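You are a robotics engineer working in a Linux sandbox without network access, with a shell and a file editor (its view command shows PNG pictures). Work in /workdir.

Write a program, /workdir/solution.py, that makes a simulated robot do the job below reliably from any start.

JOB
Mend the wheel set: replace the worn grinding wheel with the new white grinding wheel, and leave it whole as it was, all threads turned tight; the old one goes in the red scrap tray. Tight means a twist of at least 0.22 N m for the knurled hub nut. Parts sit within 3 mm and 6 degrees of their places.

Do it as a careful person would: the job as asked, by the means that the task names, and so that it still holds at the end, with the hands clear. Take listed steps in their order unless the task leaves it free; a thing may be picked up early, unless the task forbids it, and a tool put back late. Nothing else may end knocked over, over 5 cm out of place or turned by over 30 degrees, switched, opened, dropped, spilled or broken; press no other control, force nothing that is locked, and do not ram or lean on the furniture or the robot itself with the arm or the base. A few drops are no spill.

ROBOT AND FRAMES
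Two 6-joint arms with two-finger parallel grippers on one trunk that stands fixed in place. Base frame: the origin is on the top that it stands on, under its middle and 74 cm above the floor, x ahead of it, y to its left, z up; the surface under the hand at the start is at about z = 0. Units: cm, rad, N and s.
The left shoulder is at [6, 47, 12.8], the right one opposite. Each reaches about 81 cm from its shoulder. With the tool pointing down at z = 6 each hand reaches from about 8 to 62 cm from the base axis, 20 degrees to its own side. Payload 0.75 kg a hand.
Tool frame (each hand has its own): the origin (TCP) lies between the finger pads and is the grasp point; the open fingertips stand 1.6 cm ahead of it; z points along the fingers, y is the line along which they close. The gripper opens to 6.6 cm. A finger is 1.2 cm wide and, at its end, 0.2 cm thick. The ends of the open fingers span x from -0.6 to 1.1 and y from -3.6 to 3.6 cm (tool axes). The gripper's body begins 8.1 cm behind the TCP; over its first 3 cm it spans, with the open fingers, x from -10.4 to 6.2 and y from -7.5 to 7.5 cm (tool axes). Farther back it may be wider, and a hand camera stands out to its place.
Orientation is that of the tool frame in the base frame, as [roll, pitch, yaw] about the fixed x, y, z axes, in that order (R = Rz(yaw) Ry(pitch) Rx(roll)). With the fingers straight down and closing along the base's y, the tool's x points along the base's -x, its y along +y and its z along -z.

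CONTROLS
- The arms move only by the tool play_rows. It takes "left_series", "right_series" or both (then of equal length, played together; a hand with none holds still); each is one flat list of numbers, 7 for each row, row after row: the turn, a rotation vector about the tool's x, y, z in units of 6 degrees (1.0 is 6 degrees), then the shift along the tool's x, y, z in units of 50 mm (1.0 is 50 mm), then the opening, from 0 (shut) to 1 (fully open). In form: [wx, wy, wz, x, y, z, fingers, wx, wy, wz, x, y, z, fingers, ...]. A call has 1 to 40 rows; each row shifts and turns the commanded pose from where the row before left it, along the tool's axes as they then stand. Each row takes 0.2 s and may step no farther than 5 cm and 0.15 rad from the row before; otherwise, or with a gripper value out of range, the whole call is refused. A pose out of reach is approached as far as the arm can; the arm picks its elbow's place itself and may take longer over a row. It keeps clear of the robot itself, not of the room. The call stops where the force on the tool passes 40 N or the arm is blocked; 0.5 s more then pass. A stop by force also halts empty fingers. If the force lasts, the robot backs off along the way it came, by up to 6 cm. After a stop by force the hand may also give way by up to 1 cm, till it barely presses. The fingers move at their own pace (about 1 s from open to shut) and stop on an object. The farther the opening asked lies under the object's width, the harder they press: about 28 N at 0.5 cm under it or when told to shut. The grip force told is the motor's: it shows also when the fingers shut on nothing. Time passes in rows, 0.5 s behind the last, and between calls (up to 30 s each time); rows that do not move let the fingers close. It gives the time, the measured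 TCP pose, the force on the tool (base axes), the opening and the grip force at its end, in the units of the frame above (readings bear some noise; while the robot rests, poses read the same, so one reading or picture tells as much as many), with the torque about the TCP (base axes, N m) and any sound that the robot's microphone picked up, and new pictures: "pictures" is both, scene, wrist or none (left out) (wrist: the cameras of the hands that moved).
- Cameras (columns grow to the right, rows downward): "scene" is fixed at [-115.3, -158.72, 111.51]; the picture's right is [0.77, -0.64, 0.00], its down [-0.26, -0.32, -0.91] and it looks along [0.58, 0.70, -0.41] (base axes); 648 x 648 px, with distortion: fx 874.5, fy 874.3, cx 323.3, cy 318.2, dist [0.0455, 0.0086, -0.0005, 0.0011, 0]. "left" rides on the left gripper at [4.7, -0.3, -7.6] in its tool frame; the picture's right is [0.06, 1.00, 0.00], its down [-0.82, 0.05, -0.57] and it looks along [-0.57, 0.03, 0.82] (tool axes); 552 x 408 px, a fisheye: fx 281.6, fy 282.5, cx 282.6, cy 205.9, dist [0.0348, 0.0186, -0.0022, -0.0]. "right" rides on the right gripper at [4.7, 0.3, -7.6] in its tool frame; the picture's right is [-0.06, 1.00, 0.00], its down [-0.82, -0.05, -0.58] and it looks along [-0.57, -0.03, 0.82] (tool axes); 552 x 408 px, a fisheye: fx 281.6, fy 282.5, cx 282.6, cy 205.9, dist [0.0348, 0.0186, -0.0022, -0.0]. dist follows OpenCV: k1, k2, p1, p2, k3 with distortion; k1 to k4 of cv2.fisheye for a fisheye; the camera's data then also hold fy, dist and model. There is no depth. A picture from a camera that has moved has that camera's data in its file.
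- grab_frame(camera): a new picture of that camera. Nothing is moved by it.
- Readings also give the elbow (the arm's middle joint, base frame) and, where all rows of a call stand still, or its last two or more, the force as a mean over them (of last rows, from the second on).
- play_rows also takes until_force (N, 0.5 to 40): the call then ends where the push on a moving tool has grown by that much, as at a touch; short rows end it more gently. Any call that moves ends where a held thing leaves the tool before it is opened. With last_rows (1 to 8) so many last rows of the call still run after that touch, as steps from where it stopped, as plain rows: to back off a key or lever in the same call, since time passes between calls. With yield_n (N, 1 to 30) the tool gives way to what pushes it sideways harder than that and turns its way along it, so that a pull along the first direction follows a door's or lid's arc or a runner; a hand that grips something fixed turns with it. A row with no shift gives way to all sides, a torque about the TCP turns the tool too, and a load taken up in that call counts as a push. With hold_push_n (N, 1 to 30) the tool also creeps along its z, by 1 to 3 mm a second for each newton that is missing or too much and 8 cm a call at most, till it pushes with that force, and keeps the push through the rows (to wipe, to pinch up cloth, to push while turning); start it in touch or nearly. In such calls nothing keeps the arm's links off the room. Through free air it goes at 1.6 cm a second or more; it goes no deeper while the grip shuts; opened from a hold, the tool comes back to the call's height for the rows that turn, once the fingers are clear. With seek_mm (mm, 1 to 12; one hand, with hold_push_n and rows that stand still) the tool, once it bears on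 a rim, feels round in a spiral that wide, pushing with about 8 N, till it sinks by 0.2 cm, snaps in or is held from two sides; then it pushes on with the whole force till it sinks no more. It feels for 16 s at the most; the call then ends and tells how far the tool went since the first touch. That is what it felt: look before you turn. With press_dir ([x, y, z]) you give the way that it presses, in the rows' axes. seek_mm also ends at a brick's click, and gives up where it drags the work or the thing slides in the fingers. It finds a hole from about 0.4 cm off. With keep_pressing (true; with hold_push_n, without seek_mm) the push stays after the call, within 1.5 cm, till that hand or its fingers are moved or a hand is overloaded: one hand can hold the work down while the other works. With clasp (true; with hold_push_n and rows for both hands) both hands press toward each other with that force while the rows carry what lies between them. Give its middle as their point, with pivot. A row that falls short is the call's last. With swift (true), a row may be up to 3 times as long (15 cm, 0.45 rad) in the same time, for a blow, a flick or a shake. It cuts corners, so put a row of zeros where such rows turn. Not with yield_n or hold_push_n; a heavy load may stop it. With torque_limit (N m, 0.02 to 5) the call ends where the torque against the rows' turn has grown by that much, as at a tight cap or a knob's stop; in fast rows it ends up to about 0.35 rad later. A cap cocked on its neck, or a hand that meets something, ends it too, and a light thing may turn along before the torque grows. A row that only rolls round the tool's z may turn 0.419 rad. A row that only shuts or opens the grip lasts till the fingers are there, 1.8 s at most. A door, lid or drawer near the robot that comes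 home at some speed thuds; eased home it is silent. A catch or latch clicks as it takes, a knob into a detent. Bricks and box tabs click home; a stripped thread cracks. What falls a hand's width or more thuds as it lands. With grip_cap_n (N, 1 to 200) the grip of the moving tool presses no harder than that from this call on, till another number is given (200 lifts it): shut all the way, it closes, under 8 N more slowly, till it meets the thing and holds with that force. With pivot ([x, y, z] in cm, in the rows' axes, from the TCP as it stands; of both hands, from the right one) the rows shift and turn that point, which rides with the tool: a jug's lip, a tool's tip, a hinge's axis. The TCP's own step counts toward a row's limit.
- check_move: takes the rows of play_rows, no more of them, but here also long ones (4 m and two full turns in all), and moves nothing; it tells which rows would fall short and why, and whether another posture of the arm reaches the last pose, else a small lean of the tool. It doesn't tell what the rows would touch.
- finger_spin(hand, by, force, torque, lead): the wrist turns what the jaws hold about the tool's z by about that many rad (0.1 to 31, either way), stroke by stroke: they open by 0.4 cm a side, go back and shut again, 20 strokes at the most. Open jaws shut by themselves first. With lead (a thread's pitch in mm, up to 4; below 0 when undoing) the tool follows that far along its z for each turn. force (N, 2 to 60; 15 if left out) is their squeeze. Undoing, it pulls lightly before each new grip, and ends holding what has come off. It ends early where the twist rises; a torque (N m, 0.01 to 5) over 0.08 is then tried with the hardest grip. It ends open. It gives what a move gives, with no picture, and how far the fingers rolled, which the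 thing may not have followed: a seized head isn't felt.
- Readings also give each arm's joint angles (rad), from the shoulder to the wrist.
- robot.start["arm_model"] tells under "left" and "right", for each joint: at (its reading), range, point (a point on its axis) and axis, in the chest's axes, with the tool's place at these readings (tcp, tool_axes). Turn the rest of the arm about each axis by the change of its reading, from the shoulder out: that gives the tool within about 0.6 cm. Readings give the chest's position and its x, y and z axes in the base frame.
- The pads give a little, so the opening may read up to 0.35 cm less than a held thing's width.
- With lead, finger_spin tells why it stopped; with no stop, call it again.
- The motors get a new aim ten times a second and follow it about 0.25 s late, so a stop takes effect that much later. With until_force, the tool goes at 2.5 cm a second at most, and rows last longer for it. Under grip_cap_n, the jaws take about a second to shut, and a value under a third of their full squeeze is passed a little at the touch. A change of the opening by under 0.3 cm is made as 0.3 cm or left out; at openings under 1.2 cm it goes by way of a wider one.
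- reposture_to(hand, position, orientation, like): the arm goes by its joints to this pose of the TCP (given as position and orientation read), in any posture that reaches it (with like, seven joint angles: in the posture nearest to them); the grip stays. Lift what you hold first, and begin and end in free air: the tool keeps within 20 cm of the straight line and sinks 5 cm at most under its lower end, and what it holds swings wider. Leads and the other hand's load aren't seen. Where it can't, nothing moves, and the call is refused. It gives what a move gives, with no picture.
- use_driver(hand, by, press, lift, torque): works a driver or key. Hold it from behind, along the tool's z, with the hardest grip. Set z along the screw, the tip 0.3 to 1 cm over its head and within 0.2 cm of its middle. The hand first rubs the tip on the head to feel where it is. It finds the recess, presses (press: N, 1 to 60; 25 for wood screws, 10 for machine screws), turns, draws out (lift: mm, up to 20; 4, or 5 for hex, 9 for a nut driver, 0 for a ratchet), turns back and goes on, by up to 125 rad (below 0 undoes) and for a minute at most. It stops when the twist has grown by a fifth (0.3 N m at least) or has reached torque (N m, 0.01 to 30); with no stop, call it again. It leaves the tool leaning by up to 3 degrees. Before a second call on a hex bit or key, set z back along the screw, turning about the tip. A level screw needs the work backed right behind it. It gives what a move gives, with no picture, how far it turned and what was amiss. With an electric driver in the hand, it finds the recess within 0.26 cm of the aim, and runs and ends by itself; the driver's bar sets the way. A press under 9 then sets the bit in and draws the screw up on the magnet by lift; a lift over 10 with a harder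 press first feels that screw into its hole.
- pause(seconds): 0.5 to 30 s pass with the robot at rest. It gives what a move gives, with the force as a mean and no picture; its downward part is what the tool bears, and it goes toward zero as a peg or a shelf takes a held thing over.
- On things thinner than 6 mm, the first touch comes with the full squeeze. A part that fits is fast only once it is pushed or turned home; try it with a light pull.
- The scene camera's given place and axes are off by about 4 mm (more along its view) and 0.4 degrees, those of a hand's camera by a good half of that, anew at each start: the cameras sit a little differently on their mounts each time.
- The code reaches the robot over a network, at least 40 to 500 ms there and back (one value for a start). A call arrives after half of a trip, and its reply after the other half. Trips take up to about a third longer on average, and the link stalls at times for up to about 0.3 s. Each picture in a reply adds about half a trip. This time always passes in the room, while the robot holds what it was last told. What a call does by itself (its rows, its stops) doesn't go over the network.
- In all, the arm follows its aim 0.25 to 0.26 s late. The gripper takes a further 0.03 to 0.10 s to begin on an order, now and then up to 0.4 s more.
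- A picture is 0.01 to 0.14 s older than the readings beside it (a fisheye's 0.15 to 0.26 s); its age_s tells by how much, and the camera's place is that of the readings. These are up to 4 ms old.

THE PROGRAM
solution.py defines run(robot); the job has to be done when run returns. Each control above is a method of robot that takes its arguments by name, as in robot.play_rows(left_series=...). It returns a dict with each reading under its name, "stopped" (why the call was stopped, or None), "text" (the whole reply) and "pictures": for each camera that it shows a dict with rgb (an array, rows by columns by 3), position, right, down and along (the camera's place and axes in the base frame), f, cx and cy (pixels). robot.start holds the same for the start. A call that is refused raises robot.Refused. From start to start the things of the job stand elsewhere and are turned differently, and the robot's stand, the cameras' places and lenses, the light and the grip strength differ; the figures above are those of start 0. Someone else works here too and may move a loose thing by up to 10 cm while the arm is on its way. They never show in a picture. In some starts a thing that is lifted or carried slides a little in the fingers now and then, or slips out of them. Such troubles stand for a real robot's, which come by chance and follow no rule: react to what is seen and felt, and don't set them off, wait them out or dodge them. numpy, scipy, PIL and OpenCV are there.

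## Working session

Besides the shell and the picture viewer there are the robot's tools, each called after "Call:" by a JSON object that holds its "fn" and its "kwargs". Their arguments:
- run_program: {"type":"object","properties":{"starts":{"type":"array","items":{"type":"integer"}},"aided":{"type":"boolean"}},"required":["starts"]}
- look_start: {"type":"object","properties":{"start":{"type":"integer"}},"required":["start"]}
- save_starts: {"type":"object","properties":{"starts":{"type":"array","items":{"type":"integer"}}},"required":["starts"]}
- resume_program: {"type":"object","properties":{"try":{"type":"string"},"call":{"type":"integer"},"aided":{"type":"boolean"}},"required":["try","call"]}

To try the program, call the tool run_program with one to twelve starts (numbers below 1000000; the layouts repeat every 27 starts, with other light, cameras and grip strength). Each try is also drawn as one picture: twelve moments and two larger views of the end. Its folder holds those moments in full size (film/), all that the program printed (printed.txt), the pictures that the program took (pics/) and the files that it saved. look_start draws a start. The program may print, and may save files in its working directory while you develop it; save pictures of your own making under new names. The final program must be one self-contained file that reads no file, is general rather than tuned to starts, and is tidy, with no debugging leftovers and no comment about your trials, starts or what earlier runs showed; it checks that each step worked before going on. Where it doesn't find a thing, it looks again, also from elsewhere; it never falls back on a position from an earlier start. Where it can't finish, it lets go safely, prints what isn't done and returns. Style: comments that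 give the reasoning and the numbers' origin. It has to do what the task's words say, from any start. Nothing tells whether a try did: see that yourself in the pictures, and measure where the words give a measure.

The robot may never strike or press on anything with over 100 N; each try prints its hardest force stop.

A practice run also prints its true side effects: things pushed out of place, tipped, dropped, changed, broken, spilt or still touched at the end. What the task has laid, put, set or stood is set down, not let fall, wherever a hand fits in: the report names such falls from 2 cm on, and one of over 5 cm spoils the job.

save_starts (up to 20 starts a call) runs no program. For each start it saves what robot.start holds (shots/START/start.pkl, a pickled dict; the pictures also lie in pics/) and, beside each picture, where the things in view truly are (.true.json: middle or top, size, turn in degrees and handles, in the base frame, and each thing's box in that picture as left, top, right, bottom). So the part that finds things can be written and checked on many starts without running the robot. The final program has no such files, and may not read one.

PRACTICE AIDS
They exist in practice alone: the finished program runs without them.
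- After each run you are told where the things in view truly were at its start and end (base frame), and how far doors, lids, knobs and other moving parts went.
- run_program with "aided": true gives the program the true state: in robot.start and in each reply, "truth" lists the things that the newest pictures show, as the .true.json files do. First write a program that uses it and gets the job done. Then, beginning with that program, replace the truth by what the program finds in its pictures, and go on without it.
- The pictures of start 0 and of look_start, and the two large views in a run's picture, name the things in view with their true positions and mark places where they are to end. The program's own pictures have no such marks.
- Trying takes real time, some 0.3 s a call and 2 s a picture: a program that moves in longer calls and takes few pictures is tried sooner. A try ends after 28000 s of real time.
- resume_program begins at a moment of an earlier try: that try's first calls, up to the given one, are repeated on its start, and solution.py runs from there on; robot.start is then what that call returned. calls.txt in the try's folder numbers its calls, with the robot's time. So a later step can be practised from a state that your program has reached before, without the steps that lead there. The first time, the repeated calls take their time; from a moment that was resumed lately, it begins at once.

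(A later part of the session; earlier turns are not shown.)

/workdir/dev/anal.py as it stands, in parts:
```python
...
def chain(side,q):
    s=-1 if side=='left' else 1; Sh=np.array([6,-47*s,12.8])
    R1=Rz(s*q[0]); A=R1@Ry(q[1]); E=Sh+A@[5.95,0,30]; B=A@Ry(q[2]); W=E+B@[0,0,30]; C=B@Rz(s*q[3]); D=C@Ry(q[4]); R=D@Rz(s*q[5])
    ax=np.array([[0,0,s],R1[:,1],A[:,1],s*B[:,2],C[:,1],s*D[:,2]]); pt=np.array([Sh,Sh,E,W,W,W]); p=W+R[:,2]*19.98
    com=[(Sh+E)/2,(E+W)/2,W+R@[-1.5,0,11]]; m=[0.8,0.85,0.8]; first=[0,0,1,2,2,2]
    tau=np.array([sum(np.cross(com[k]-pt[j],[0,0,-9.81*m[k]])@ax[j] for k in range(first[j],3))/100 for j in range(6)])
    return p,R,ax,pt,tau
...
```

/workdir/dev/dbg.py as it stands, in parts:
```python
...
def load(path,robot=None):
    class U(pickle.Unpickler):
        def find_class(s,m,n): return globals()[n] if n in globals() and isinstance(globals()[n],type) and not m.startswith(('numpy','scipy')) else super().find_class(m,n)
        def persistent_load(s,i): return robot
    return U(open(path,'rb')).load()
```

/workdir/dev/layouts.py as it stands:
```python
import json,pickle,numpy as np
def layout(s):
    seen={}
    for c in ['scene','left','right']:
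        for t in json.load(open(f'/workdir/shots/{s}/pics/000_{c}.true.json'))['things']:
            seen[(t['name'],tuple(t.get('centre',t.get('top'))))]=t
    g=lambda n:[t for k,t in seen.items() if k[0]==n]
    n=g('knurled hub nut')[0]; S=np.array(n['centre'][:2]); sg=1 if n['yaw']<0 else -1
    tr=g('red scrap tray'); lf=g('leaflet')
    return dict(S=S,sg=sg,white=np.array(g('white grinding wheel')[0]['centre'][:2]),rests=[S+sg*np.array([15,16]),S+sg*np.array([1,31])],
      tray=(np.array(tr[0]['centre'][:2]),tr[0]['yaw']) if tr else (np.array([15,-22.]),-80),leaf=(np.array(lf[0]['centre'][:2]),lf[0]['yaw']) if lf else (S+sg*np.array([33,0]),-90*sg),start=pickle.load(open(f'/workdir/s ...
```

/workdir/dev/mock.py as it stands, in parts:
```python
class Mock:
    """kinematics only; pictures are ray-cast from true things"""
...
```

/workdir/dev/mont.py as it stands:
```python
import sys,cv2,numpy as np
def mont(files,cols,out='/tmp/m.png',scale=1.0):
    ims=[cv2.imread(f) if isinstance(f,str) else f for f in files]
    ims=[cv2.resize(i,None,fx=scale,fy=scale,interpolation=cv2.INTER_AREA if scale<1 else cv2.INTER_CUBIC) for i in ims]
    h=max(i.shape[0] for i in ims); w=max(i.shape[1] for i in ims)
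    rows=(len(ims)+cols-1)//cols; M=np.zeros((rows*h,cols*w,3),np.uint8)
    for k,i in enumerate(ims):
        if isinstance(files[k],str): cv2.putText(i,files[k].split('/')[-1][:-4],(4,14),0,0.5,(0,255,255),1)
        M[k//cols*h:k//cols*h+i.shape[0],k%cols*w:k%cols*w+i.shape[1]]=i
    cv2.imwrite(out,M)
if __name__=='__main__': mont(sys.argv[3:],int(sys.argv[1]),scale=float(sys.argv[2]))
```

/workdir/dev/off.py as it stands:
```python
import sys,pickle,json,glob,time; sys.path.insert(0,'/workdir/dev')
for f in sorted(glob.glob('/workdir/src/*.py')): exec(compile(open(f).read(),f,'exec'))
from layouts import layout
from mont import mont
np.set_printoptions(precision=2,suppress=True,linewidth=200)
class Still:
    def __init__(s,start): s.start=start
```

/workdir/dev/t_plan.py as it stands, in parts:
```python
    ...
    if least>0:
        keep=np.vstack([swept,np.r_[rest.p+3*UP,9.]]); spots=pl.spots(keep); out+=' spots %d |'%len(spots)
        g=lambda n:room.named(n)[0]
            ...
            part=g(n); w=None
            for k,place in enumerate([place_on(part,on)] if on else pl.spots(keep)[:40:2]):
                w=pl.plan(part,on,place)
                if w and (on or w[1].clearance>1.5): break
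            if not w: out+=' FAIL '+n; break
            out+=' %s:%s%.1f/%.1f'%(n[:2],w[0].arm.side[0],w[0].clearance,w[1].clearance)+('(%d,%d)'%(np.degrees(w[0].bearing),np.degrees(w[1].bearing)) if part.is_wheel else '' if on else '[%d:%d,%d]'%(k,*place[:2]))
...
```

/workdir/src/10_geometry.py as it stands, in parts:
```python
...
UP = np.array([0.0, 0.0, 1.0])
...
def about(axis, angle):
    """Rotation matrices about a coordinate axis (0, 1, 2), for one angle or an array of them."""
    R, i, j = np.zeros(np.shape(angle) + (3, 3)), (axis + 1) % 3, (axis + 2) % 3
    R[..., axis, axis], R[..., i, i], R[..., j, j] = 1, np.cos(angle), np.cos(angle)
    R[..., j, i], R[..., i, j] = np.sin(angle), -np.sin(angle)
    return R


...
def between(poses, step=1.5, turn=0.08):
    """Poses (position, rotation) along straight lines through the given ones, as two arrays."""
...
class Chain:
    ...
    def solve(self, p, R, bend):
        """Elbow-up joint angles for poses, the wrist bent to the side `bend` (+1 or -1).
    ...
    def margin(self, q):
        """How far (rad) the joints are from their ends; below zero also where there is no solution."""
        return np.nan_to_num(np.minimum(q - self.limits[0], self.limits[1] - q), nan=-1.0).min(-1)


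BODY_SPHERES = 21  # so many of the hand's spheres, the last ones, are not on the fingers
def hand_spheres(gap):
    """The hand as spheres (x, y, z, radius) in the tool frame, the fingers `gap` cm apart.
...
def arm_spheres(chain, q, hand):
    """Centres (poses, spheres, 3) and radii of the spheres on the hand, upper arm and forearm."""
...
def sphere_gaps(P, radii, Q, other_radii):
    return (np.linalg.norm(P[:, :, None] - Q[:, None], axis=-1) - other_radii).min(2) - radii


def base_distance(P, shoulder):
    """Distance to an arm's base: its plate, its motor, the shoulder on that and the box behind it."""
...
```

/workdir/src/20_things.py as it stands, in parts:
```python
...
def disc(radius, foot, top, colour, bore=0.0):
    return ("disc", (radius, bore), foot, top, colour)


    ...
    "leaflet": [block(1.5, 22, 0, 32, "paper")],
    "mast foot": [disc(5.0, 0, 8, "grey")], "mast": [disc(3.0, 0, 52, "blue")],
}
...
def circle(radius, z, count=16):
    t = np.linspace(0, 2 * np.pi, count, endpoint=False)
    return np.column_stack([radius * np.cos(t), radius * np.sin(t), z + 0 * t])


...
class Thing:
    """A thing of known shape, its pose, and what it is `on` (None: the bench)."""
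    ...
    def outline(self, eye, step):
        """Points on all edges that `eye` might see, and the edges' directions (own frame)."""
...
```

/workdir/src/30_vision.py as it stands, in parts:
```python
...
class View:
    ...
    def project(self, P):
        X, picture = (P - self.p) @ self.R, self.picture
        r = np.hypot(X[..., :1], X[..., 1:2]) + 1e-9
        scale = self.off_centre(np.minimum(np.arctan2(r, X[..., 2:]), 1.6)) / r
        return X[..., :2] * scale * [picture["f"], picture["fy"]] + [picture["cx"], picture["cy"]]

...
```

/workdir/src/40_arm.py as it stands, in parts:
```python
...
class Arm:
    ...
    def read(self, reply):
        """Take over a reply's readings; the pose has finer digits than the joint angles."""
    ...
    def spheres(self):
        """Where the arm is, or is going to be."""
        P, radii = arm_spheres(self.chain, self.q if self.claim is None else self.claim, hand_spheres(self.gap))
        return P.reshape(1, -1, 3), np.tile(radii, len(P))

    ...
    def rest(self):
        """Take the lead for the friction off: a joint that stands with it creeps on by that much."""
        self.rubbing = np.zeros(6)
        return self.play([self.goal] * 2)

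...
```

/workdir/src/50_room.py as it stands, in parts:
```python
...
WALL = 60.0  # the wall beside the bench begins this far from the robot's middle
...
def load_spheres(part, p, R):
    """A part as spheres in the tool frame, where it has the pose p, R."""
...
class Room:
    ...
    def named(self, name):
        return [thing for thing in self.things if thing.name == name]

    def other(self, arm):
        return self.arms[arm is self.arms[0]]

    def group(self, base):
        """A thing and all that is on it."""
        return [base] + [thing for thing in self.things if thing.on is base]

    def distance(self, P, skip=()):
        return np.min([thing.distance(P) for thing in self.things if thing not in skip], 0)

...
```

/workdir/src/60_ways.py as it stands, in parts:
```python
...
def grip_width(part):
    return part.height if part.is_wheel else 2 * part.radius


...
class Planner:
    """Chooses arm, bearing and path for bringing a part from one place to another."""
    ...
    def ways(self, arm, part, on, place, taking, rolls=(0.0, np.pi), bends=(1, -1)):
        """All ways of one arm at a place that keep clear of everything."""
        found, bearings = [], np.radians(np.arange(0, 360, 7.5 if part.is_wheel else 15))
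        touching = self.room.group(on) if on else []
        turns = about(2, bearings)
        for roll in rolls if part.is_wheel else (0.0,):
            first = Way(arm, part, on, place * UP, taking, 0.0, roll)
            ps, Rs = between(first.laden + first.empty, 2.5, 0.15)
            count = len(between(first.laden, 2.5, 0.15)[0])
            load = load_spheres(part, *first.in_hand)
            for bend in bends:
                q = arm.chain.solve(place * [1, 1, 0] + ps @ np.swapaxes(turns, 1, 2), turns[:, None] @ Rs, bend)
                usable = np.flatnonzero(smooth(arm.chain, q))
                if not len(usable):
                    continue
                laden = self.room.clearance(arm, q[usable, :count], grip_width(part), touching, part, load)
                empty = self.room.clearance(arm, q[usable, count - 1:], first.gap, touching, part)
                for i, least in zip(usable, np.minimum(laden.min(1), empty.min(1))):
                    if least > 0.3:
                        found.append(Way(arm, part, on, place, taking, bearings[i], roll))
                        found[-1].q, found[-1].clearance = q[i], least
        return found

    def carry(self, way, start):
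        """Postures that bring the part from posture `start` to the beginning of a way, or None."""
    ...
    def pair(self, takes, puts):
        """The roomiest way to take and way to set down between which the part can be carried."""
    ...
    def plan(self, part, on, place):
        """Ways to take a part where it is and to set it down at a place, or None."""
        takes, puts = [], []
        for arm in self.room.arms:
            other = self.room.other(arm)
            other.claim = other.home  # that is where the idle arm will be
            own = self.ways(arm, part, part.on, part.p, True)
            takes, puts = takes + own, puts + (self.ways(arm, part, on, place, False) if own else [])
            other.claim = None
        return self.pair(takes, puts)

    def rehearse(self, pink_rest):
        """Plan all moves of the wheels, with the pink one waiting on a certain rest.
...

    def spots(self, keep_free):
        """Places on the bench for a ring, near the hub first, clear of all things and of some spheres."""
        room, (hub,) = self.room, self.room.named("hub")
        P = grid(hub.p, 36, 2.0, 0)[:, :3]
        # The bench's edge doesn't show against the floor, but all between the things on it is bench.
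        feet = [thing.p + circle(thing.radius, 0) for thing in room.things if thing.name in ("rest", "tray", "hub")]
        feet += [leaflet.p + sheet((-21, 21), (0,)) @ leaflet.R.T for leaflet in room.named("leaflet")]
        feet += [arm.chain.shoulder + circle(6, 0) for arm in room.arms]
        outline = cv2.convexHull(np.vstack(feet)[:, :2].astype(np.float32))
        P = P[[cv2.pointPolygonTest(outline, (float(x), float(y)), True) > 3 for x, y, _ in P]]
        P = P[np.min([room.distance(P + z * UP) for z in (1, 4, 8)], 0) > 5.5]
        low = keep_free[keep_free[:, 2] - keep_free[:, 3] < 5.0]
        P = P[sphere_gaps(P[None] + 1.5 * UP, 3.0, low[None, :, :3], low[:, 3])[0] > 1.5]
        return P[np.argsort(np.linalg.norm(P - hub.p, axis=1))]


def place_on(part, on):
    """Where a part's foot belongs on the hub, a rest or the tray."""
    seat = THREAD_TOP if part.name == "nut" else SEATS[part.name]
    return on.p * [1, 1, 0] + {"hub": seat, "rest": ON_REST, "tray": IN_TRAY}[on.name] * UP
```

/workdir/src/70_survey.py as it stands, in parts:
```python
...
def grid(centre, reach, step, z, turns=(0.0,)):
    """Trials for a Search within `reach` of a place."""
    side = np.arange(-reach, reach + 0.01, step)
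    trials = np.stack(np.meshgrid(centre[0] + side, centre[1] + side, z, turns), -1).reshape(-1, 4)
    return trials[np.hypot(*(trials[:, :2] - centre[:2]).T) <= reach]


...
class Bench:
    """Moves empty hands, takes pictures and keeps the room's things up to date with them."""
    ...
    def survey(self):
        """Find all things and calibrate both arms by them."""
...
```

```bash
cd /workdir; cat > dev/why.py <<'E'
def why(room,arm,q,gap,touching=(),carried=None):
    out={'margin':(12*(arm.chain.margin(q)-.03)).min(),'q5':np.abs(q[:,4]).min(),'jump':np.abs(np.diff(q,axis=0)).max()}
    if np.isnan(q).any(): return 'unreachable'
    m=np.minimum(q-arm.chain.limits[0],arm.chain.limits[1]-q).min(0); hand=hand_spheres(gap); count=len(hand); tips=count-BODY_SPHERES
    P,radii=arm_spheres(arm.chain,q,hand); d={}
    for t in room.things:
        if t is carried: continue
        f=tips if t in touching else 0; D=t.distance(P[:,f:])-radii[f:]; d[t.name+'%d'%room.things.index(t)+':s%d'%(f+D.min(0).argmin())]=D.min()
    d['wall']=(WALL-np.abs(P[...,1])-radii).min(); d['bench']=8*(P[...,2]-radii)[:,:count].min(); own=slice(count,count+8)
    d['self']=(sphere_gaps(P[:,:count],radii[:count],P[:,own],radii[own])-1.5).min(); d['base']=min((base_distance(P[:,:count],a.chain.shoulder)-radii[:count]-1.5).min() for a in room.arms)
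    d['other']=(sphere_gaps(P,radii,*room.other(arm).spheres())-1.5).min(); d['q%d'%(m.argmin()+1)]=12*(m.min()-.03)
    return ' '.join('%s %.1f'%(k,v) for k,v in sorted(d.items(),key=lambda e:e[1])[:3] if v<2.5)+(' q5=%.2f'%out['q5'] if out['q5']<.25 else '')+(' jump %.2f'%out['jump'] if out['jump']>.5 else '')
def scanwhy(room,arm,part,on,place,taking,roll=0,bend=1,step=15):
    for b in np.arange(0,360,step):
        w=Way(arm,part,on,place,taking,np.radians(b),roll); q=arm.chain.solve(*between(w.laden+w.empty,2.5,.15),bend); r=why(room,arm,q,w.gap,room.group(on) if on else [],part)
        if r!='unreachable': print('  ',b,r)
E
cat > dev/t_why.py <<'E'
exec(open('/workdir/dev/off.py').read()); exec(open('/workdir/dev/mock.py').read()); exec(open('/workdir/dev/why.py').read())
def setup(s):
    global r,b,room,pl,g,hub,R,pink,worn,white,L,Rt
    r=Mock(s); b=Bench(r); room=b.room; room.things+=r.things; pl=Planner(room); g=lambda n:room.named(n)[0]; hub=g('hub'); R=room.named('rest')
    room.things=[t for t in room.things if t.is_wheel or t.on is not hub]; pink,worn,white=g('pink wheel'),g('worn wheel'),g('white wheel'); L,Rt=b.arms
    for a in b.arms: a.q=a.goal=a.home.copy()
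setup(14); print('14 rest1'); scanwhy(room,L,pink,R[1],place_on(pink,R[1]),False)
print('14 pink off'); scanwhy(room,L,pink,hub,pink.p,True)
setup(3); print('3 rest1'); scanwhy(room,Rt,pink,R[1],place_on(pink,R[1]),False)
print('3 rest2'); scanwhy(room,Rt,pink,R[2],place_on(pink,R[2]),False)
print('3 pink off'); scanwhy(room,L,pink,hub,pink.p,True)
E
python3 dev/t_why.py; cat > dev/t_mast.py <<'E'
exec(open('/workdir/dev/off.py').read()); exec(open('/workdir/dev/dbg.py').read())
(b,views),n=load('runs/023_start3/survey.pkl'); ims=[]
T=[Thing('mast foot',[0.1,0,0]),Thing('mast',(0,0,7),about(1,-.3))]; T[0].pieces=[disc(5,0,4.3,'grey'),disc(4,4.3,10,'grey')]
for v in [views[i] for i in(1,3,5,7,9,11)]:
    im=cv2.resize(np.clip(v.picture['rgb'][:,:,::-1]*1.6,0,255).astype(np.uint8),None,fx=1.2,fy=1.2)
    for t in T:
        for u,w in v.project(t.outline(v.p,.4)[0]@t.R.T+t.p): cv2.circle(im,(int(u*1.2),int(w*1.2)),1,(0,255,0),-1)
    ims.append(im)
mont(ims,3)
E
python3 dev/t_mast.py
```

```text
14 rest1
   15 leaflet10:s33 -4.2 q5 -3.7 self 1.5
   30 leaflet10:s35 -3.4 q5 -0.9
   45 leaflet10:s36 -2.9 q5 1.6
   60 leaflet10:s11 0.3
   75 leaflet10:s11 2.4
   90 
   105 
   120 rest8:s30 -0.5 q3 1.8
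   135 rest8:s15 -1.6 base -0.9 q3 -0.5 jump 0.50
   150 wall -11.8 rest8:s22 0.3 q3 0.4
   165 wall -3.4 base 1.0 white wheel6:s31 1.5
   180 white wheel6:s23 1.4 worn wheel3:s32 2.2
   195 worn wheel3:s32 -1.7 white wheel6:s36 1.7 hub2:s31 2.2
   210 worn wheel3:s33 -2.2 hub2:s32 -0.6
   225 hub2:s34 -3.9 worn wheel3:s33 -2.2
   240 hub2:s46 -2.8 worn wheel3:s33 -2.2 q5 0.5
   255 hub2:s36 -2.2 q5 -2.2 worn wheel3:s36 -1.8
14 pink off
   0 leaflet10:s47 -5.2 q5 -2.2 self 2.3
   15 leaflet10:s47 -4.9 q5 0.7
   30 leaflet10:s47 -2.6 rest7:s31 1.6
   45 rest7:s31 0.6 leaflet10:s47 1.2
   60 rest7:s23 0.7
   75 
   90 wall 2.2
   105 wall -6.8 q4 -0.3 white wheel6:s31 1.1
   120 wall -4.4 white wheel6:s30 -0.7 rest5:s31 2.4
   135 white wheel6:s22 -0.7 rest5:s23 2.2
   150 white wheel6:s23 0.0
   165 mast foot0:s32 2.4
   180 mast1:s32 -1.8 mast foot0:s12 0.1
   195 mast1:s34 -4.4 mast foot0:s31 -4.0 q5 1.3
   210 mast1:s46 -5.8 mast foot0:s23 -4.0 q5 -1.4
3 rest1
   0 white wheel6:s31 -0.9 worn wheel3:s32 2.2 rest5:s31 2.4
   15 worn wheel3:s32 -1.7 white wheel6:s23 -0.5 hub2:s31 2.2
   30 worn wheel3:s33 -2.2 hub2:s32 -0.6 q5 -0.1
   45 hub2:s34 -3.9 q5 -2.6 worn wheel3:s33 -2.2
   60 q5 -6.0 mast foot0:s12 -3.9 mast1:s32 -3.0
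   150 q5 -6.0 leaflet10:s47 -4.7 self -0.4
   165 leaflet10:s34 -4.7 q5 -2.6 self 2.4
   180 leaflet10:s33 -4.4 q5 -0.1
   195 leaflet10:s36 -4.3 q5 2.2
   210 leaflet10:s36 -4.4
   225 leaflet10:s36 -1.8
   240 leaflet10:s11 1.6 base 2.3 q1 2.4
   255 base 0.3 q1 2.0
   270 base -0.2 wall -0.0 q3 0.8
   285 q3 -38.2 wall -15.7 base -2.2 q5=0.08 jump 6.25
   300 wall -7.0 rest8:s30 -0.5 base -0.2
   315 rest8:s15 -1.6 base 0.7 wall 1.3
   330 rest8:s22 0.3
   345 white wheel6:s31 1.2 rest8:s36 2.3
3 rest2
   0 q5 0.6
   15 q5 -0.5 white wheel6:s32 1.8 self 2.4
   30 q5 -1.4 white wheel6:s12 -1.0 rest5:s30 0.6
   45 q5 -2.3 rest5:s31 -1.3 white wheel6:s12 -1.0
   60 q5 -2.8 white wheel6:s13 -1.0 rest5:s23 -0.6
   75 q5 -3.0 worn wheel3:s34 -1.3 white wheel6:s13 0.1
   90 hub2:s47 -3.6 q5 -2.8 worn wheel3:s34 -1.5
   105 mast1:s47 -2.4 q5 -2.3 worn wheel3:s36 -1.8
   120 mast1:s47 -3.9 q5 -1.4 worn wheel3:s36 -1.2
   135 rest7:s15 -1.6 mast foot0:s36 -0.9 q5 -0.5
   150 leaflet10:s47 -2.5 rest7:s22 0.3 q5 0.6
   165 leaflet10:s47 -2.5 q5 1.6 rest7:s36 2.3
   180 leaflet10:s36 0.0 q5 2.4
   195 base 1.1
   210 base -1.6 q1 0.7
   225 base -4.0 q1 -0.7 self 0.2 jump 6.17
   240 base -8.2 self -3.8 q3 0.1
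   255 base -9.5 self -5.4 wall -4.6
   270 base -8.9 self -5.0 wall -1.9
   285 base -7.7 self -3.4 wall -0.9
   300 base -3.7 self 0.5 wall 2.0
   315 base 1.2
   330 q5 2.4
   345 q5 1.5
3 pink off
   0 q5 -0.6
   15 q5 2.4
   30 tray9:s31 0.9
   45 tray9:s23 0.9
   60 tray9:s23 0.9
   75 tray9:s23 0.9
   90 wall -1.7 tray9:s23 0.9 q4 2.4
   105 wall -2.7 tray9:s23 0.9 q4 2.2
   120 
   135 
   150 leaflet10:s47 -1.6 mast foot0:s12 0.1 mast1:s32 1.2
   165 leaflet10:s47 -4.1 mast1:s32 -2.8 mast foot0:s12 -0.9
   180 leaflet10:s47 -5.0 mast1:s4 -3.8 mast foot0:s30 -3.2
   195 leaflet10:s47 -4.1 mast1:s7 -3.9 mast foot0:s22 -3.1
```

View /tmp/m.png

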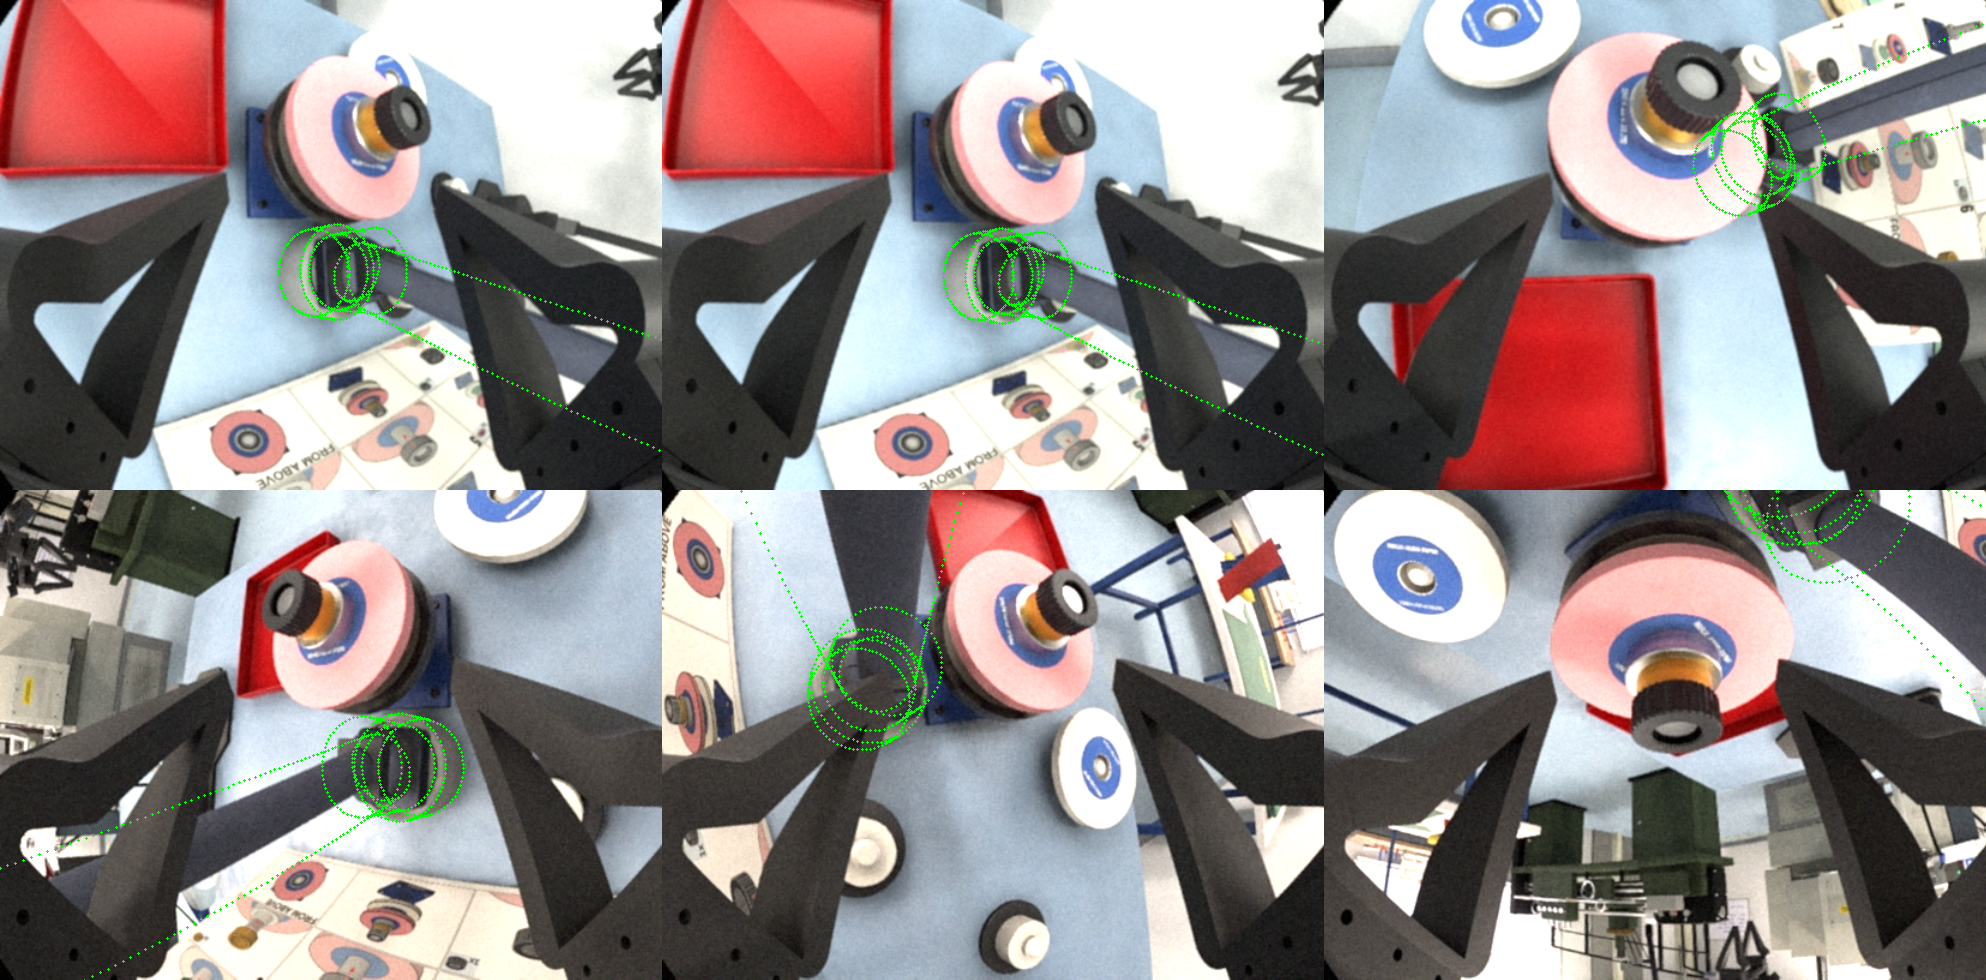

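```bash
cd /workdir; python3 - <<'E'
s=open('/workdir/src/20_things.py').read()
s=s.replace('"mast foot": [disc(5.0, 0, 8, "grey")], "mast": [disc(3.0, 0, 52, "blue")],','"mast foot": [disc(5.0, 0, 4.3, "grey"), disc(4.0, 4.3, 11, "blue")], "mast": [disc(3.0, 0, 52, "blue")],')
open('/workdir/src/20_things.py','w').write(s)
s=open('/workdir/src/60_ways.py').read()
s=s.replace("            load = load_spheres(part, *first.in_hand)\n","").replace("grip_width(part), touching, part, load)","grip_width(part), touching, part)")
open('/workdir/src/60_ways.py','w').write(s)
E
cat > dev/t_map.py <<'E'
exec(open('/workdir/dev/off.py').read()); exec(open('/workdir/dev/mock.py').read())
ims=[]
for s in map(int,sys.argv[1:]):
    r=Mock(s); b=Bench(r); b.room.things+=r.things; pl=Planner(b.room); room=b.room; hub=room.named('hub')[0]
    for a in b.arms: a.q=a.goal=a.home.copy()
    res=[(pl.rehearse(x),x) for x in room.named('rest')[1:]]; (least,swept),rest=max(res,key=lambda e:e[0][0]); print(s,[e[0][0] for e in res])
    K=4.5; im=np.full((450,540,3),255,np.uint8); px=lambda p:(int(270-p[1]*K),int(270-p[0]*K))
    G=np.mgrid[60:-40:-1/K,60:-60:-1/K].transpose(1,2,0); 
    for z,c in((1,(160,160,160)),(4,(120,120,120)),(8,(60,60,60))): im[room.distance(np.dstack([G,G[...,0]*0+z]))[:450,:540]<0]=c
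    for a in b.arms: cv2.circle(im,px(a.chain.shoulder),int(10.5*K),(0,0,0),1)
    if swept is not None:
        for p in swept[swept[:,2]-swept[:,3]<5]: cv2.circle(im,px(p),int(p[3]*K),(255,150,0),1)
        keep=np.vstack([swept,np.r_[rest.p+3*UP,9.]]); nut=room.named('flange')[0]
        for p in pl.spots(keep):
            c=max([w.clearance for a in b.arms for w in pl.ways(a,nut,None,p,False)]+[0]); cv2.circle(im,px(p),3,(0,200,0) if c>1.5 else (0,200,255) if c>0 else (0,0,255),-1)
    cv2.putText(im,str(s),(5,20),0,.7,(0,0,0),2); ims.append(im)
mont(ims,3)
E
export OMP_NUM_THREADS=1 OPENBLAS_NUM_THREADS=1; python3 dev/t_map.py 0 10 23 15 3 1 17 19 25
```

```text
0 [np.float64(1.0438323715403104), np.float64(1.043832371540313)]
10 [np.float64(0.6592781302546875), np.float64(1.0125235348007287)]
23 [np.float64(1.6881054710554337), np.float64(1.688105471055432)]
15 [np.float64(0.6319674364165957), np.float64(1.012523534800738)]
3 [np.float64(1.8189857788343826), np.float64(2.127978512547279)]
1 [np.float64(2.1587542745262374), 2.5]
17 [np.float64(2.3145066722079615), np.float64(2.4140695372360406)]
19 [np.float64(0.5424501549672804), 2.5]
25 [np.float64(1.3502110365646853), np.float64(1.1580686979513286)]
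```

View /tmp/m.png

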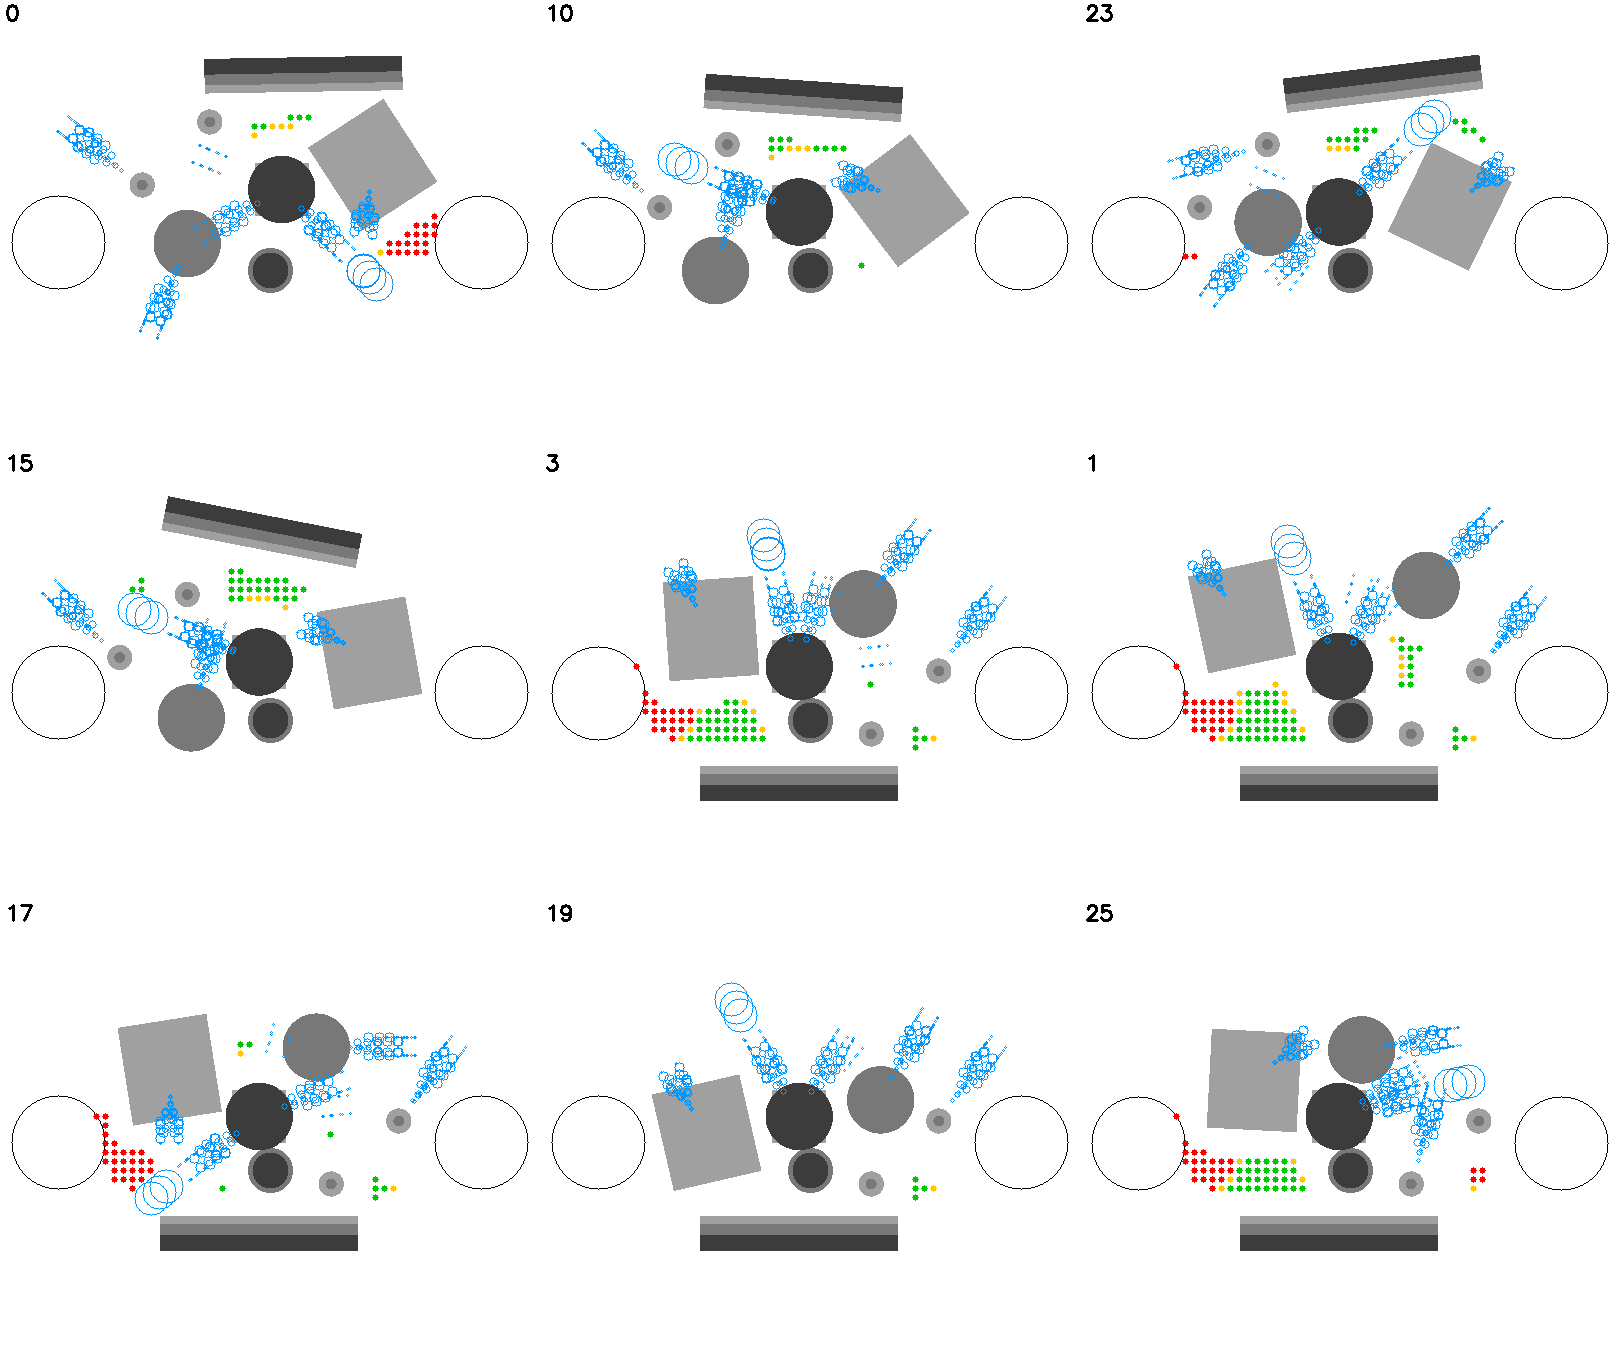

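```bash
cd /workdir; python3 - <<'E'
s=open('/workdir/src/60_ways.py').read()
a=s.index('    def spots(self'); b=s.index('def place_on(')
s=s[:a]+'''    def spots(self, ring, keep_free):
        """Places on the bench for a ring, near the hub first, clear of all things and of some spheres."""
        room, (hub,) = self.room, self.room.named("hub")
        P = grid(hub.p, 44, 2.0, 0)[:, :3]
        # The bench's edge doesn't show against the floor, but the bench is a rectangle square
        # to the robot, so it reaches at least as far each way as the things that stand on it.
        feet = np.vstack([thing.p + circle(thing.radius, 0) for thing in room.things if thing.on is None])
        P = P[(P[:, 0] > feet[:, 0].min() + 3) & (P[:, 0] < feet[:, 0].max() - 3) & (np.abs(P[:, 1]) < 40)]
        P = P[np.min([room.distance(P + z * UP, [ring]) for z in (1, 4, 8)], 0) > ring.radius + 2.2]
        low = keep_free[keep_free[:, 2] - keep_free[:, 3] < 5.0]
        P = P[(Thing(ring.name, (0, 0, 0)).distance(low[:, :3] - P[:, None]) - low[:, 3]).min(1) > 1.5]
        return P[np.argsort(np.linalg.norm(P - hub.p, axis=1))]

    def parking(self, ring, keep_free):
        """The nearest spot to which a ring can be brought with room to spare, else the roomiest."""
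        takes = {arm: self.ways(arm, ring, ring.on, ring.p, True) for arm in self.room.arms}
        best, most = None, 0.0
        for spot in self.spots(ring, keep_free):
            for arm in takes:
                puts = [way for way in self.ways(arm, ring, None, spot, False) if way.clearance > most]
                ways = self.pair(takes[arm], puts)
                if ways:
                    best, most = spot, ways[1].clearance
            if most > 2.0:
                break
        return best


'''+s[b:]
s=s.replace('''            other = self.room.other(arm)
            other.claim = other.home  # that is where the idle arm will be
''','').replace("            other.claim = None\n","")
s=s.replace('''        for roll in rolls if part.is_wheel else (0.0,):''','''        self.room.other(arm).claim = self.room.other(arm).home  # that is where the idle arm will be
        for roll in rolls if part.is_wheel else (0.0,):''').replace('''        return found

    def carry''','''        self.room.other(arm).claim = None
        return found

    def carry''')
open('/workdir/src/60_ways.py','w').write(s)
s=open('/workdir/dev/t_plan.py').read()
s=s.replace("keep=np.vstack([swept,np.r_[rest.p+3*UP,9.]]); spots=pl.spots(keep); out+=' spots %d |'%len(spots)","keep=np.vstack([swept,np.r_[rest.p+2*UP,7.8]]); out+=' |'")
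s=s.replace('''            for k,place in enumerate([place_on(part,on)] if on else pl.spots(keep)[:40:2]):
                w=pl.plan(part,on,place)
                if w and (on or w[1].clearance>1.5): break
''','''            place=place_on(part,on) if on else pl.parking(part,keep); k=0 if on else len(pl.spots(part,keep))
            if place is not None: w=pl.plan(part,on,place)
''')
open('/workdir/dev/t_plan.py','w').write(s)
s=open('/workdir/dev/layouts.py').read()
s=s.replace("(S+sg*np.array([33,0]),-90*sg)","(S+sg*np.array([32,0]),-90*sg)")
open('/workdir/dev/layouts.py','w').write(s)
E
export OMP_NUM_THREADS=1 OPENBLAS_NUM_THREADS=1
(timeout 560 python3 dev/t_plan.py $(seq 0 2 26) > /tmp/a.txt 2>&1 & timeout 560 python3 dev/t_plan.py $(seq 1 2 26) > /tmp/b.txt 2>&1; wait); cat /tmp/a.txt /tmp/b.txt | sort -n | head -40
```

```text
 0 rests [1.04 1.04] | nu:l2.5/2.2[149:24,11] co:l2.5/2.2[147:32,3] fl:r2.5/2.5[116:34,-4] pi:l2.2/2.5(90,52) sp:r2.5/2.5[111:0,-20] wo:r2.1/2.5(225,172) wh:l2.5/1.0(142,119) sp:r2.5/2.5 pi:l2.5/2.4(52,90) fl:r2.0/2.5 co:l2.0/2.5 nu:l2.0/2.5 20s
 1 rests [2.16 2.5 ] | nu:r2.5/2.2[182:18,-11] co:l2.5/2.2[177:6,16] fl:r2.5/2.5[121:10,-13] pi:r2.5/2.5(345,322) sp:l2.5/2.5[111:-2,12] wo:l2.5/2.5(22,37) wh:r2.5/2.5(315,330) sp:l2.5/2.5 pi:r2.5/2.5(322,322) fl:r2.0/2.5 co:l2.0/2.5 nu:r2.0/2.5 19s
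 2 rests [1.63 0.  ] | nu:l2.5/2.1[166:12,-6] co:l2.5/2.5[181:34,7] fl:l2.5/2.4[111:18,23] pi:l2.5/2.5(67,67) sp:l2.5/2.5[97:22,-6] wo:r2.5/2.5(322,330) wh:l2.5/1.6(165,165) sp:l2.5/2.5 pi:l2.5/2.5(67,67) fl:l2.0/2.5 co:l2.0/2.5 nu:l2.0/2.5 15s
 3 rests [1.82 2.13] | nu:l2.5/2.5[159:2,14] co:r2.5/2.5[145:10,-13] fl:l2.5/2.4[102:2,22] pi:r2.1/2.5(277,322) sp:r2.5/2.5[86:-2,-23] wo:l2.4/2.5(14,29) wh:r2.5/2.4(322,345) sp:r2.5/2.5 pi:r2.5/2.5(322,337) fl:l2.0/2.5 co:r2.0/2.5 nu:l2.0/2.5 17s
 4 rests [2.07 1.74] | nu:l2.5/2.2[119:27,-3] co:r2.5/2.3[108:23,-9] fl:r2.5/2.5[82:29,4] pi:l2.5/2.5(67,105) sp:r2.5/2.5[75:1,-19] wo:r1.5/2.5(239,172) wh:l2.5/2.1(150,135) sp:r2.5/2.5 pi:l2.5/2.5(105,67) fl:r2.0/2.5 co:r2.0/2.5 nu:l2.0/2.5 18s
 5 rests [1.83 0.  ] | nu:l2.5/2.2[117:32,1] co:l2.5/2.1[119:12,-6] fl:l2.5/2.5[77:34,9] pi:l2.5/2.5(67,75) FAIL spacer 15s
 6 rests [1.79 0.  ] | nu:l2.5/2.1[130:12,-6] co:l2.5/2.5[140:34,7] fl:l2.5/2.5[90:30,35] pi:l2.5/2.2(67,59) sp:l2.5/1.6[87:2,-10] wo:r1.8/2.5(322,322) wh:l2.1/1.8(22,82) sp:l1.6/2.5 pi:l2.2/2.5(59,67) fl:l2.0/2.5 co:l2.0/2.5 nu:l2.0/2.5 20s
 7 rests [1.79 0.38] | nu:l2.5/2.2[191:32,1] co:l2.5/2.2[197:12,-6] fl:l2.5/2.5[130:18,23] pi:l2.5/2.5(67,67) sp:l2.5/2.2[107:20,-6] wo:r1.9/2.5(307,300) wh:l2.0/1.8(165,157) sp:l2.2/2.5 pi:l2.5/2.5(67,67) fl:l2.0/2.5 co:l2.0/2.5 nu:l2.0/2.5 20s
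 8 rests [1.5 0. ] | nu:l2.5/2.2[124:32,1] co:l2.5/2.5[126:34,9] fl:l2.5/2.5[99:30,35] pi:l2.5/1.6(67,67) sp:l2.5/1.8[96:4,-10] wo:r1.5/2.5(307,307) wh:l2.3/1.8(37,82) sp:l1.8/2.5 pi:l2.2/2.5(180,82) fl:l2.0/2.5 co:l2.0/2.5 nu:l2.0/2.5 18s
 9 rests [1.09 1.01] | nu:r2.5/2.1[165:32,-3] co:l2.5/2.5[167:34,4] fl:r2.5/2.1[137:4,-11] pi:l2.5/2.5(67,105) sp:r2.5/2.5[121:2,-19] wo:l1.1/2.5(82,52) wh:l1.8/1.8(14,82) sp:r2.5/2.5 pi:l2.5/2.5(105,67) fl:r2.0/2.5 co:l2.0/2.5 nu:r2.0/2.5 15s
10 rests [0.66 1.01] | nu:l2.5/2.2[116:27,8] co:l2.5/2.2[120:27,-3] fl:r2.5/2.4[84:-1,-11] pi:l2.5/1.7(67,45) sp:l2.5/2.5[80:27,28] wo:l1.0/2.5(67,67) wh:l1.8/1.9(345,67) sp:l2.5/2.5 pi:l1.7/2.5(45,67) fl:r2.0/2.5 co:l2.0/2.5 nu:l2.0/2.5 16s
11 rests [2.5 0. ] | nu:l2.5/2.1[94:12,-6] co:l2.5/2.2[99:32,1] fl:l2.5/2.5[63:34,9] pi:l2.5/2.5(142,105) sp:l2.5/1.8[60:20,-6] wo:r1.9/2.5(307,300) wh:l2.5/2.5(180,157) sp:l1.8/2.5 pi:l2.5/2.5(67,67) fl:l2.0/2.5 co:l2.0/2.5 nu:l2.0/2.5 17s
12 rests [1.83 0.  ] | nu:l2.5/2.2[153:12,-6] co:l2.5/2.5[151:34,7] fl:l2.5/2.0[98:4,-10] pi:l2.5/2.5(67,67) sp:l2.5/2.5[79:30,37] wo:r2.5/2.5(322,315) wh:l1.8/1.8(37,82) sp:l2.5/2.5 pi:l2.5/2.5(67,67) fl:l2.0/2.5 co:l2.0/2.5 nu:l2.0/2.5 13s
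13 rests [1.59 1.59] | nu:r2.5/2.5[149:29,2] co:l2.5/2.5[145:13,20] fl:r2.5/2.5[101:35,-3] pi:l2.5/2.5(67,105) sp:r2.5/2.5[97:27,-17] wo:r2.5/2.5(322,315) wh:l2.5/1.6(150,142) sp:r2.5/2.5 pi:l2.5/2.5(105,67) fl:r2.0/2.5 co:l2.0/2.5 nu:r2.0/2.5 16s
14 rests [1.85 0.63] | nu:l2.5/2.2[124:12,-6] co:l2.5/2.2[132:32,1] fl:l2.5/2.5[73:18,23] pi:l2.5/2.5(67,105) sp:l2.5/2.2[56:34,9] wo:r2.5/2.5(307,300) wh:l1.9/2.5(165,150) sp:l2.2/2.5 pi:l2.5/2.5(105,67) fl:l2.0/2.5 co:l2.0/2.5 nu:l2.0/2.5 18s
15 rests [0.63 1.01] | nu:l2.5/2.2[146:27,8] co:l2.5/2.2[144:27,-3] fl:l2.5/2.5[97:27,28] pi:l2.5/1.7(67,45) sp:l2.5/2.5[81:35,26] wo:l1.0/2.5(67,67) wh:l1.6/1.9(345,67) sp:l2.5/2.5 pi:l1.7/2.5(45,67) fl:l2.0/2.5 co:l2.0/2.5 nu:l2.0/2.5 16s
16 rests [2.5 0. ] | nu:l2.5/2.2[141:12,-6] co:l2.5/2.2[128:32,1] fl:l2.5/2.5[86:20,-8] pi:l2.5/2.5(150,105) sp:l2.5/2.3[76:34,9] wo:r2.5/2.5(307,300) wh:l2.5/2.5(172,157) sp:l2.3/2.5 pi:l2.5/2.5(67,67) fl:l2.0/2.5 co:l2.0/2.5 nu:l2.0/2.5 15s
17 rests [2.31 2.41] | nu:r2.5/2.2[133:28,4] co:r2.5/2.5[134:12,-13] fl:l2.5/2.5[100:6,22] pi:r2.4/2.5(277,322) sp:l2.5/2.2[93:-2,24] wo:l2.2/2.5(127,195) wh:r2.3/1.8(262,292) sp:l2.2/2.5 pi:r2.5/2.5(322,345) fl:l2.0/2.5 co:r2.0/2.5 nu:r2.0/2.5 18s
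18 rests [1.87 1.74] | nu:l2.5/2.2[128:27,-3] co:r2.5/2.5[117:29,4] fl:r2.5/2.4[71:-1,-11] pi:l2.4/2.5(22,45) sp:r2.5/2.0[66:33,-9] wo:r2.4/2.5(247,172) wh:l2.5/1.9(135,142) sp:r2.0/2.5 pi:l2.5/2.5(105,67) fl:r2.0/2.5 co:r2.0/2.5 nu:l2.0/2.5 17s
19 rests [0.  2.5] | nu:r2.5/2.5[54:0,-23] co:r2.5/2.5[46:-8,-25] fl:r2.5/1.4[31:-8,-33] pi:r2.5/2.5(330,322) sp:l2.5/1.0[19:-8,34] wo:l2.5/2.5(29,29) wh:r2.5/2.5(330,330) sp:l1.0/2.5 pi:r2.5/2.5(322,322) fl:r1.4/2.5 co:r2.0/2.5 nu:r2.0/2.5 21s
20 rests [1.83 0.  ] | nu:l2.5/2.2[144:32,1] co:l2.5/2.1[143:12,-6] fl:l2.5/2.5[100:34,9] pi:l2.5/2.5(67,67) sp:l2.5/2.5[94:30,37] wo:r2.5/2.5(307,307) wh:l2.4/1.8(45,82) sp:l2.5/2.5 pi:l2.5/2.5(67,67) fl:l2.0/2.5 co:l2.0/2.5 nu:l2.0/2.5 18s
21 rests [1.82 1.33] | nu:l2.5/2.4[171:0,12] co:l2.5/2.5[158:4,18] fl:l2.5/2.5[122:-2,24] pi:r2.5/1.8(255,337) sp:r2.5/2.5[105:24,-21] wo:l2.5/2.5(22,37) wh:l2.5/2.5(45,29) sp:r2.5/2.5 pi:r2.3/2.5(345,337) fl:l2.0/2.5 co:l2.0/2.5 nu:l2.0/2.5 17s
22 rests [2.5 2.5] | nu:l2.5/2.5[118:28,16] co:l2.5/2.5[121:28,26] fl:r2.5/2.5[96:-6,-25] pi:r2.5/2.5(277,352) sp:l2.5/2.5[78:28,34] wo:l2.0/2.5(22,14) wh:r2.5/2.5(262,292) sp:l2.5/2.5 pi:r2.5/2.5(345,300) fl:r2.0/2.5 co:l2.0/2.5 nu:l2.0/2.5 17s
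23 rests [1.69 1.69] | nu:r2.5/2.5[114:29,2] co:r2.5/2.5[113:31,-5] fl:r2.5/2.4[86:-1,-11] pi:l1.7/2.5(142,105) sp:r2.5/2.5[80:33,-13] wo:r1.8/2.5(315,307) wh:l2.5/2.5(142,135) sp:r2.5/2.5 pi:l2.5/2.5(105,67) fl:r2.0/2.5 co:r2.0/2.5 nu:r2.0/2.5 17s
24 rests [2.33 2.33] | nu:l2.5/2.2[162:0,12] co:l2.5/2.4[155:0,20] fl:r2.5/2.5[112:-6,-25] pi:r2.5/2.5(292,352) sp:r2.5/2.5[94:22,-33] wo:l2.3/2.5(14,29) wh:r2.5/2.5(270,300) sp:r2.5/2.5 pi:r2.5/2.5(345,307) fl:r2.0/2.5 co:l2.0/2.5 nu:l2.0/2.5 18s
25 rests [1.35 1.16] | nu:l2.5/2.4[194:0,12] co:l2.5/2.2[185:4,20] fl:r2.5/2.5[140:22,-23] pi:r2.5/2.5(292,352) sp:r2.5/2.5[130:-8,-25] wo:r2.4/1.4(285,307) wh:r2.5/2.5(285,307) sp:r2.5/2.5 pi:r2.5/2.5(352,307) fl:r2.0/2.5 co:l2.0/2.5 nu:l2.0/2.5 17s
26 rests [0.66 1.01] | nu:l2.5/2.2[183:27,8] co:l2.5/2.1[179:29,0] fl:r2.5/2.4[143:-1,-11] pi:l2.5/1.7(67,45) sp:r2.5/2.5[132:3,-19] wo:l1.0/2.5(67,75) wh:l2.5/1.6(150,142) sp:r2.5/2.5 pi:l1.7/2.5(45,67) fl:r2.0/2.5 co:l2.0/2.5 nu:l2.0/2.5 14s
```

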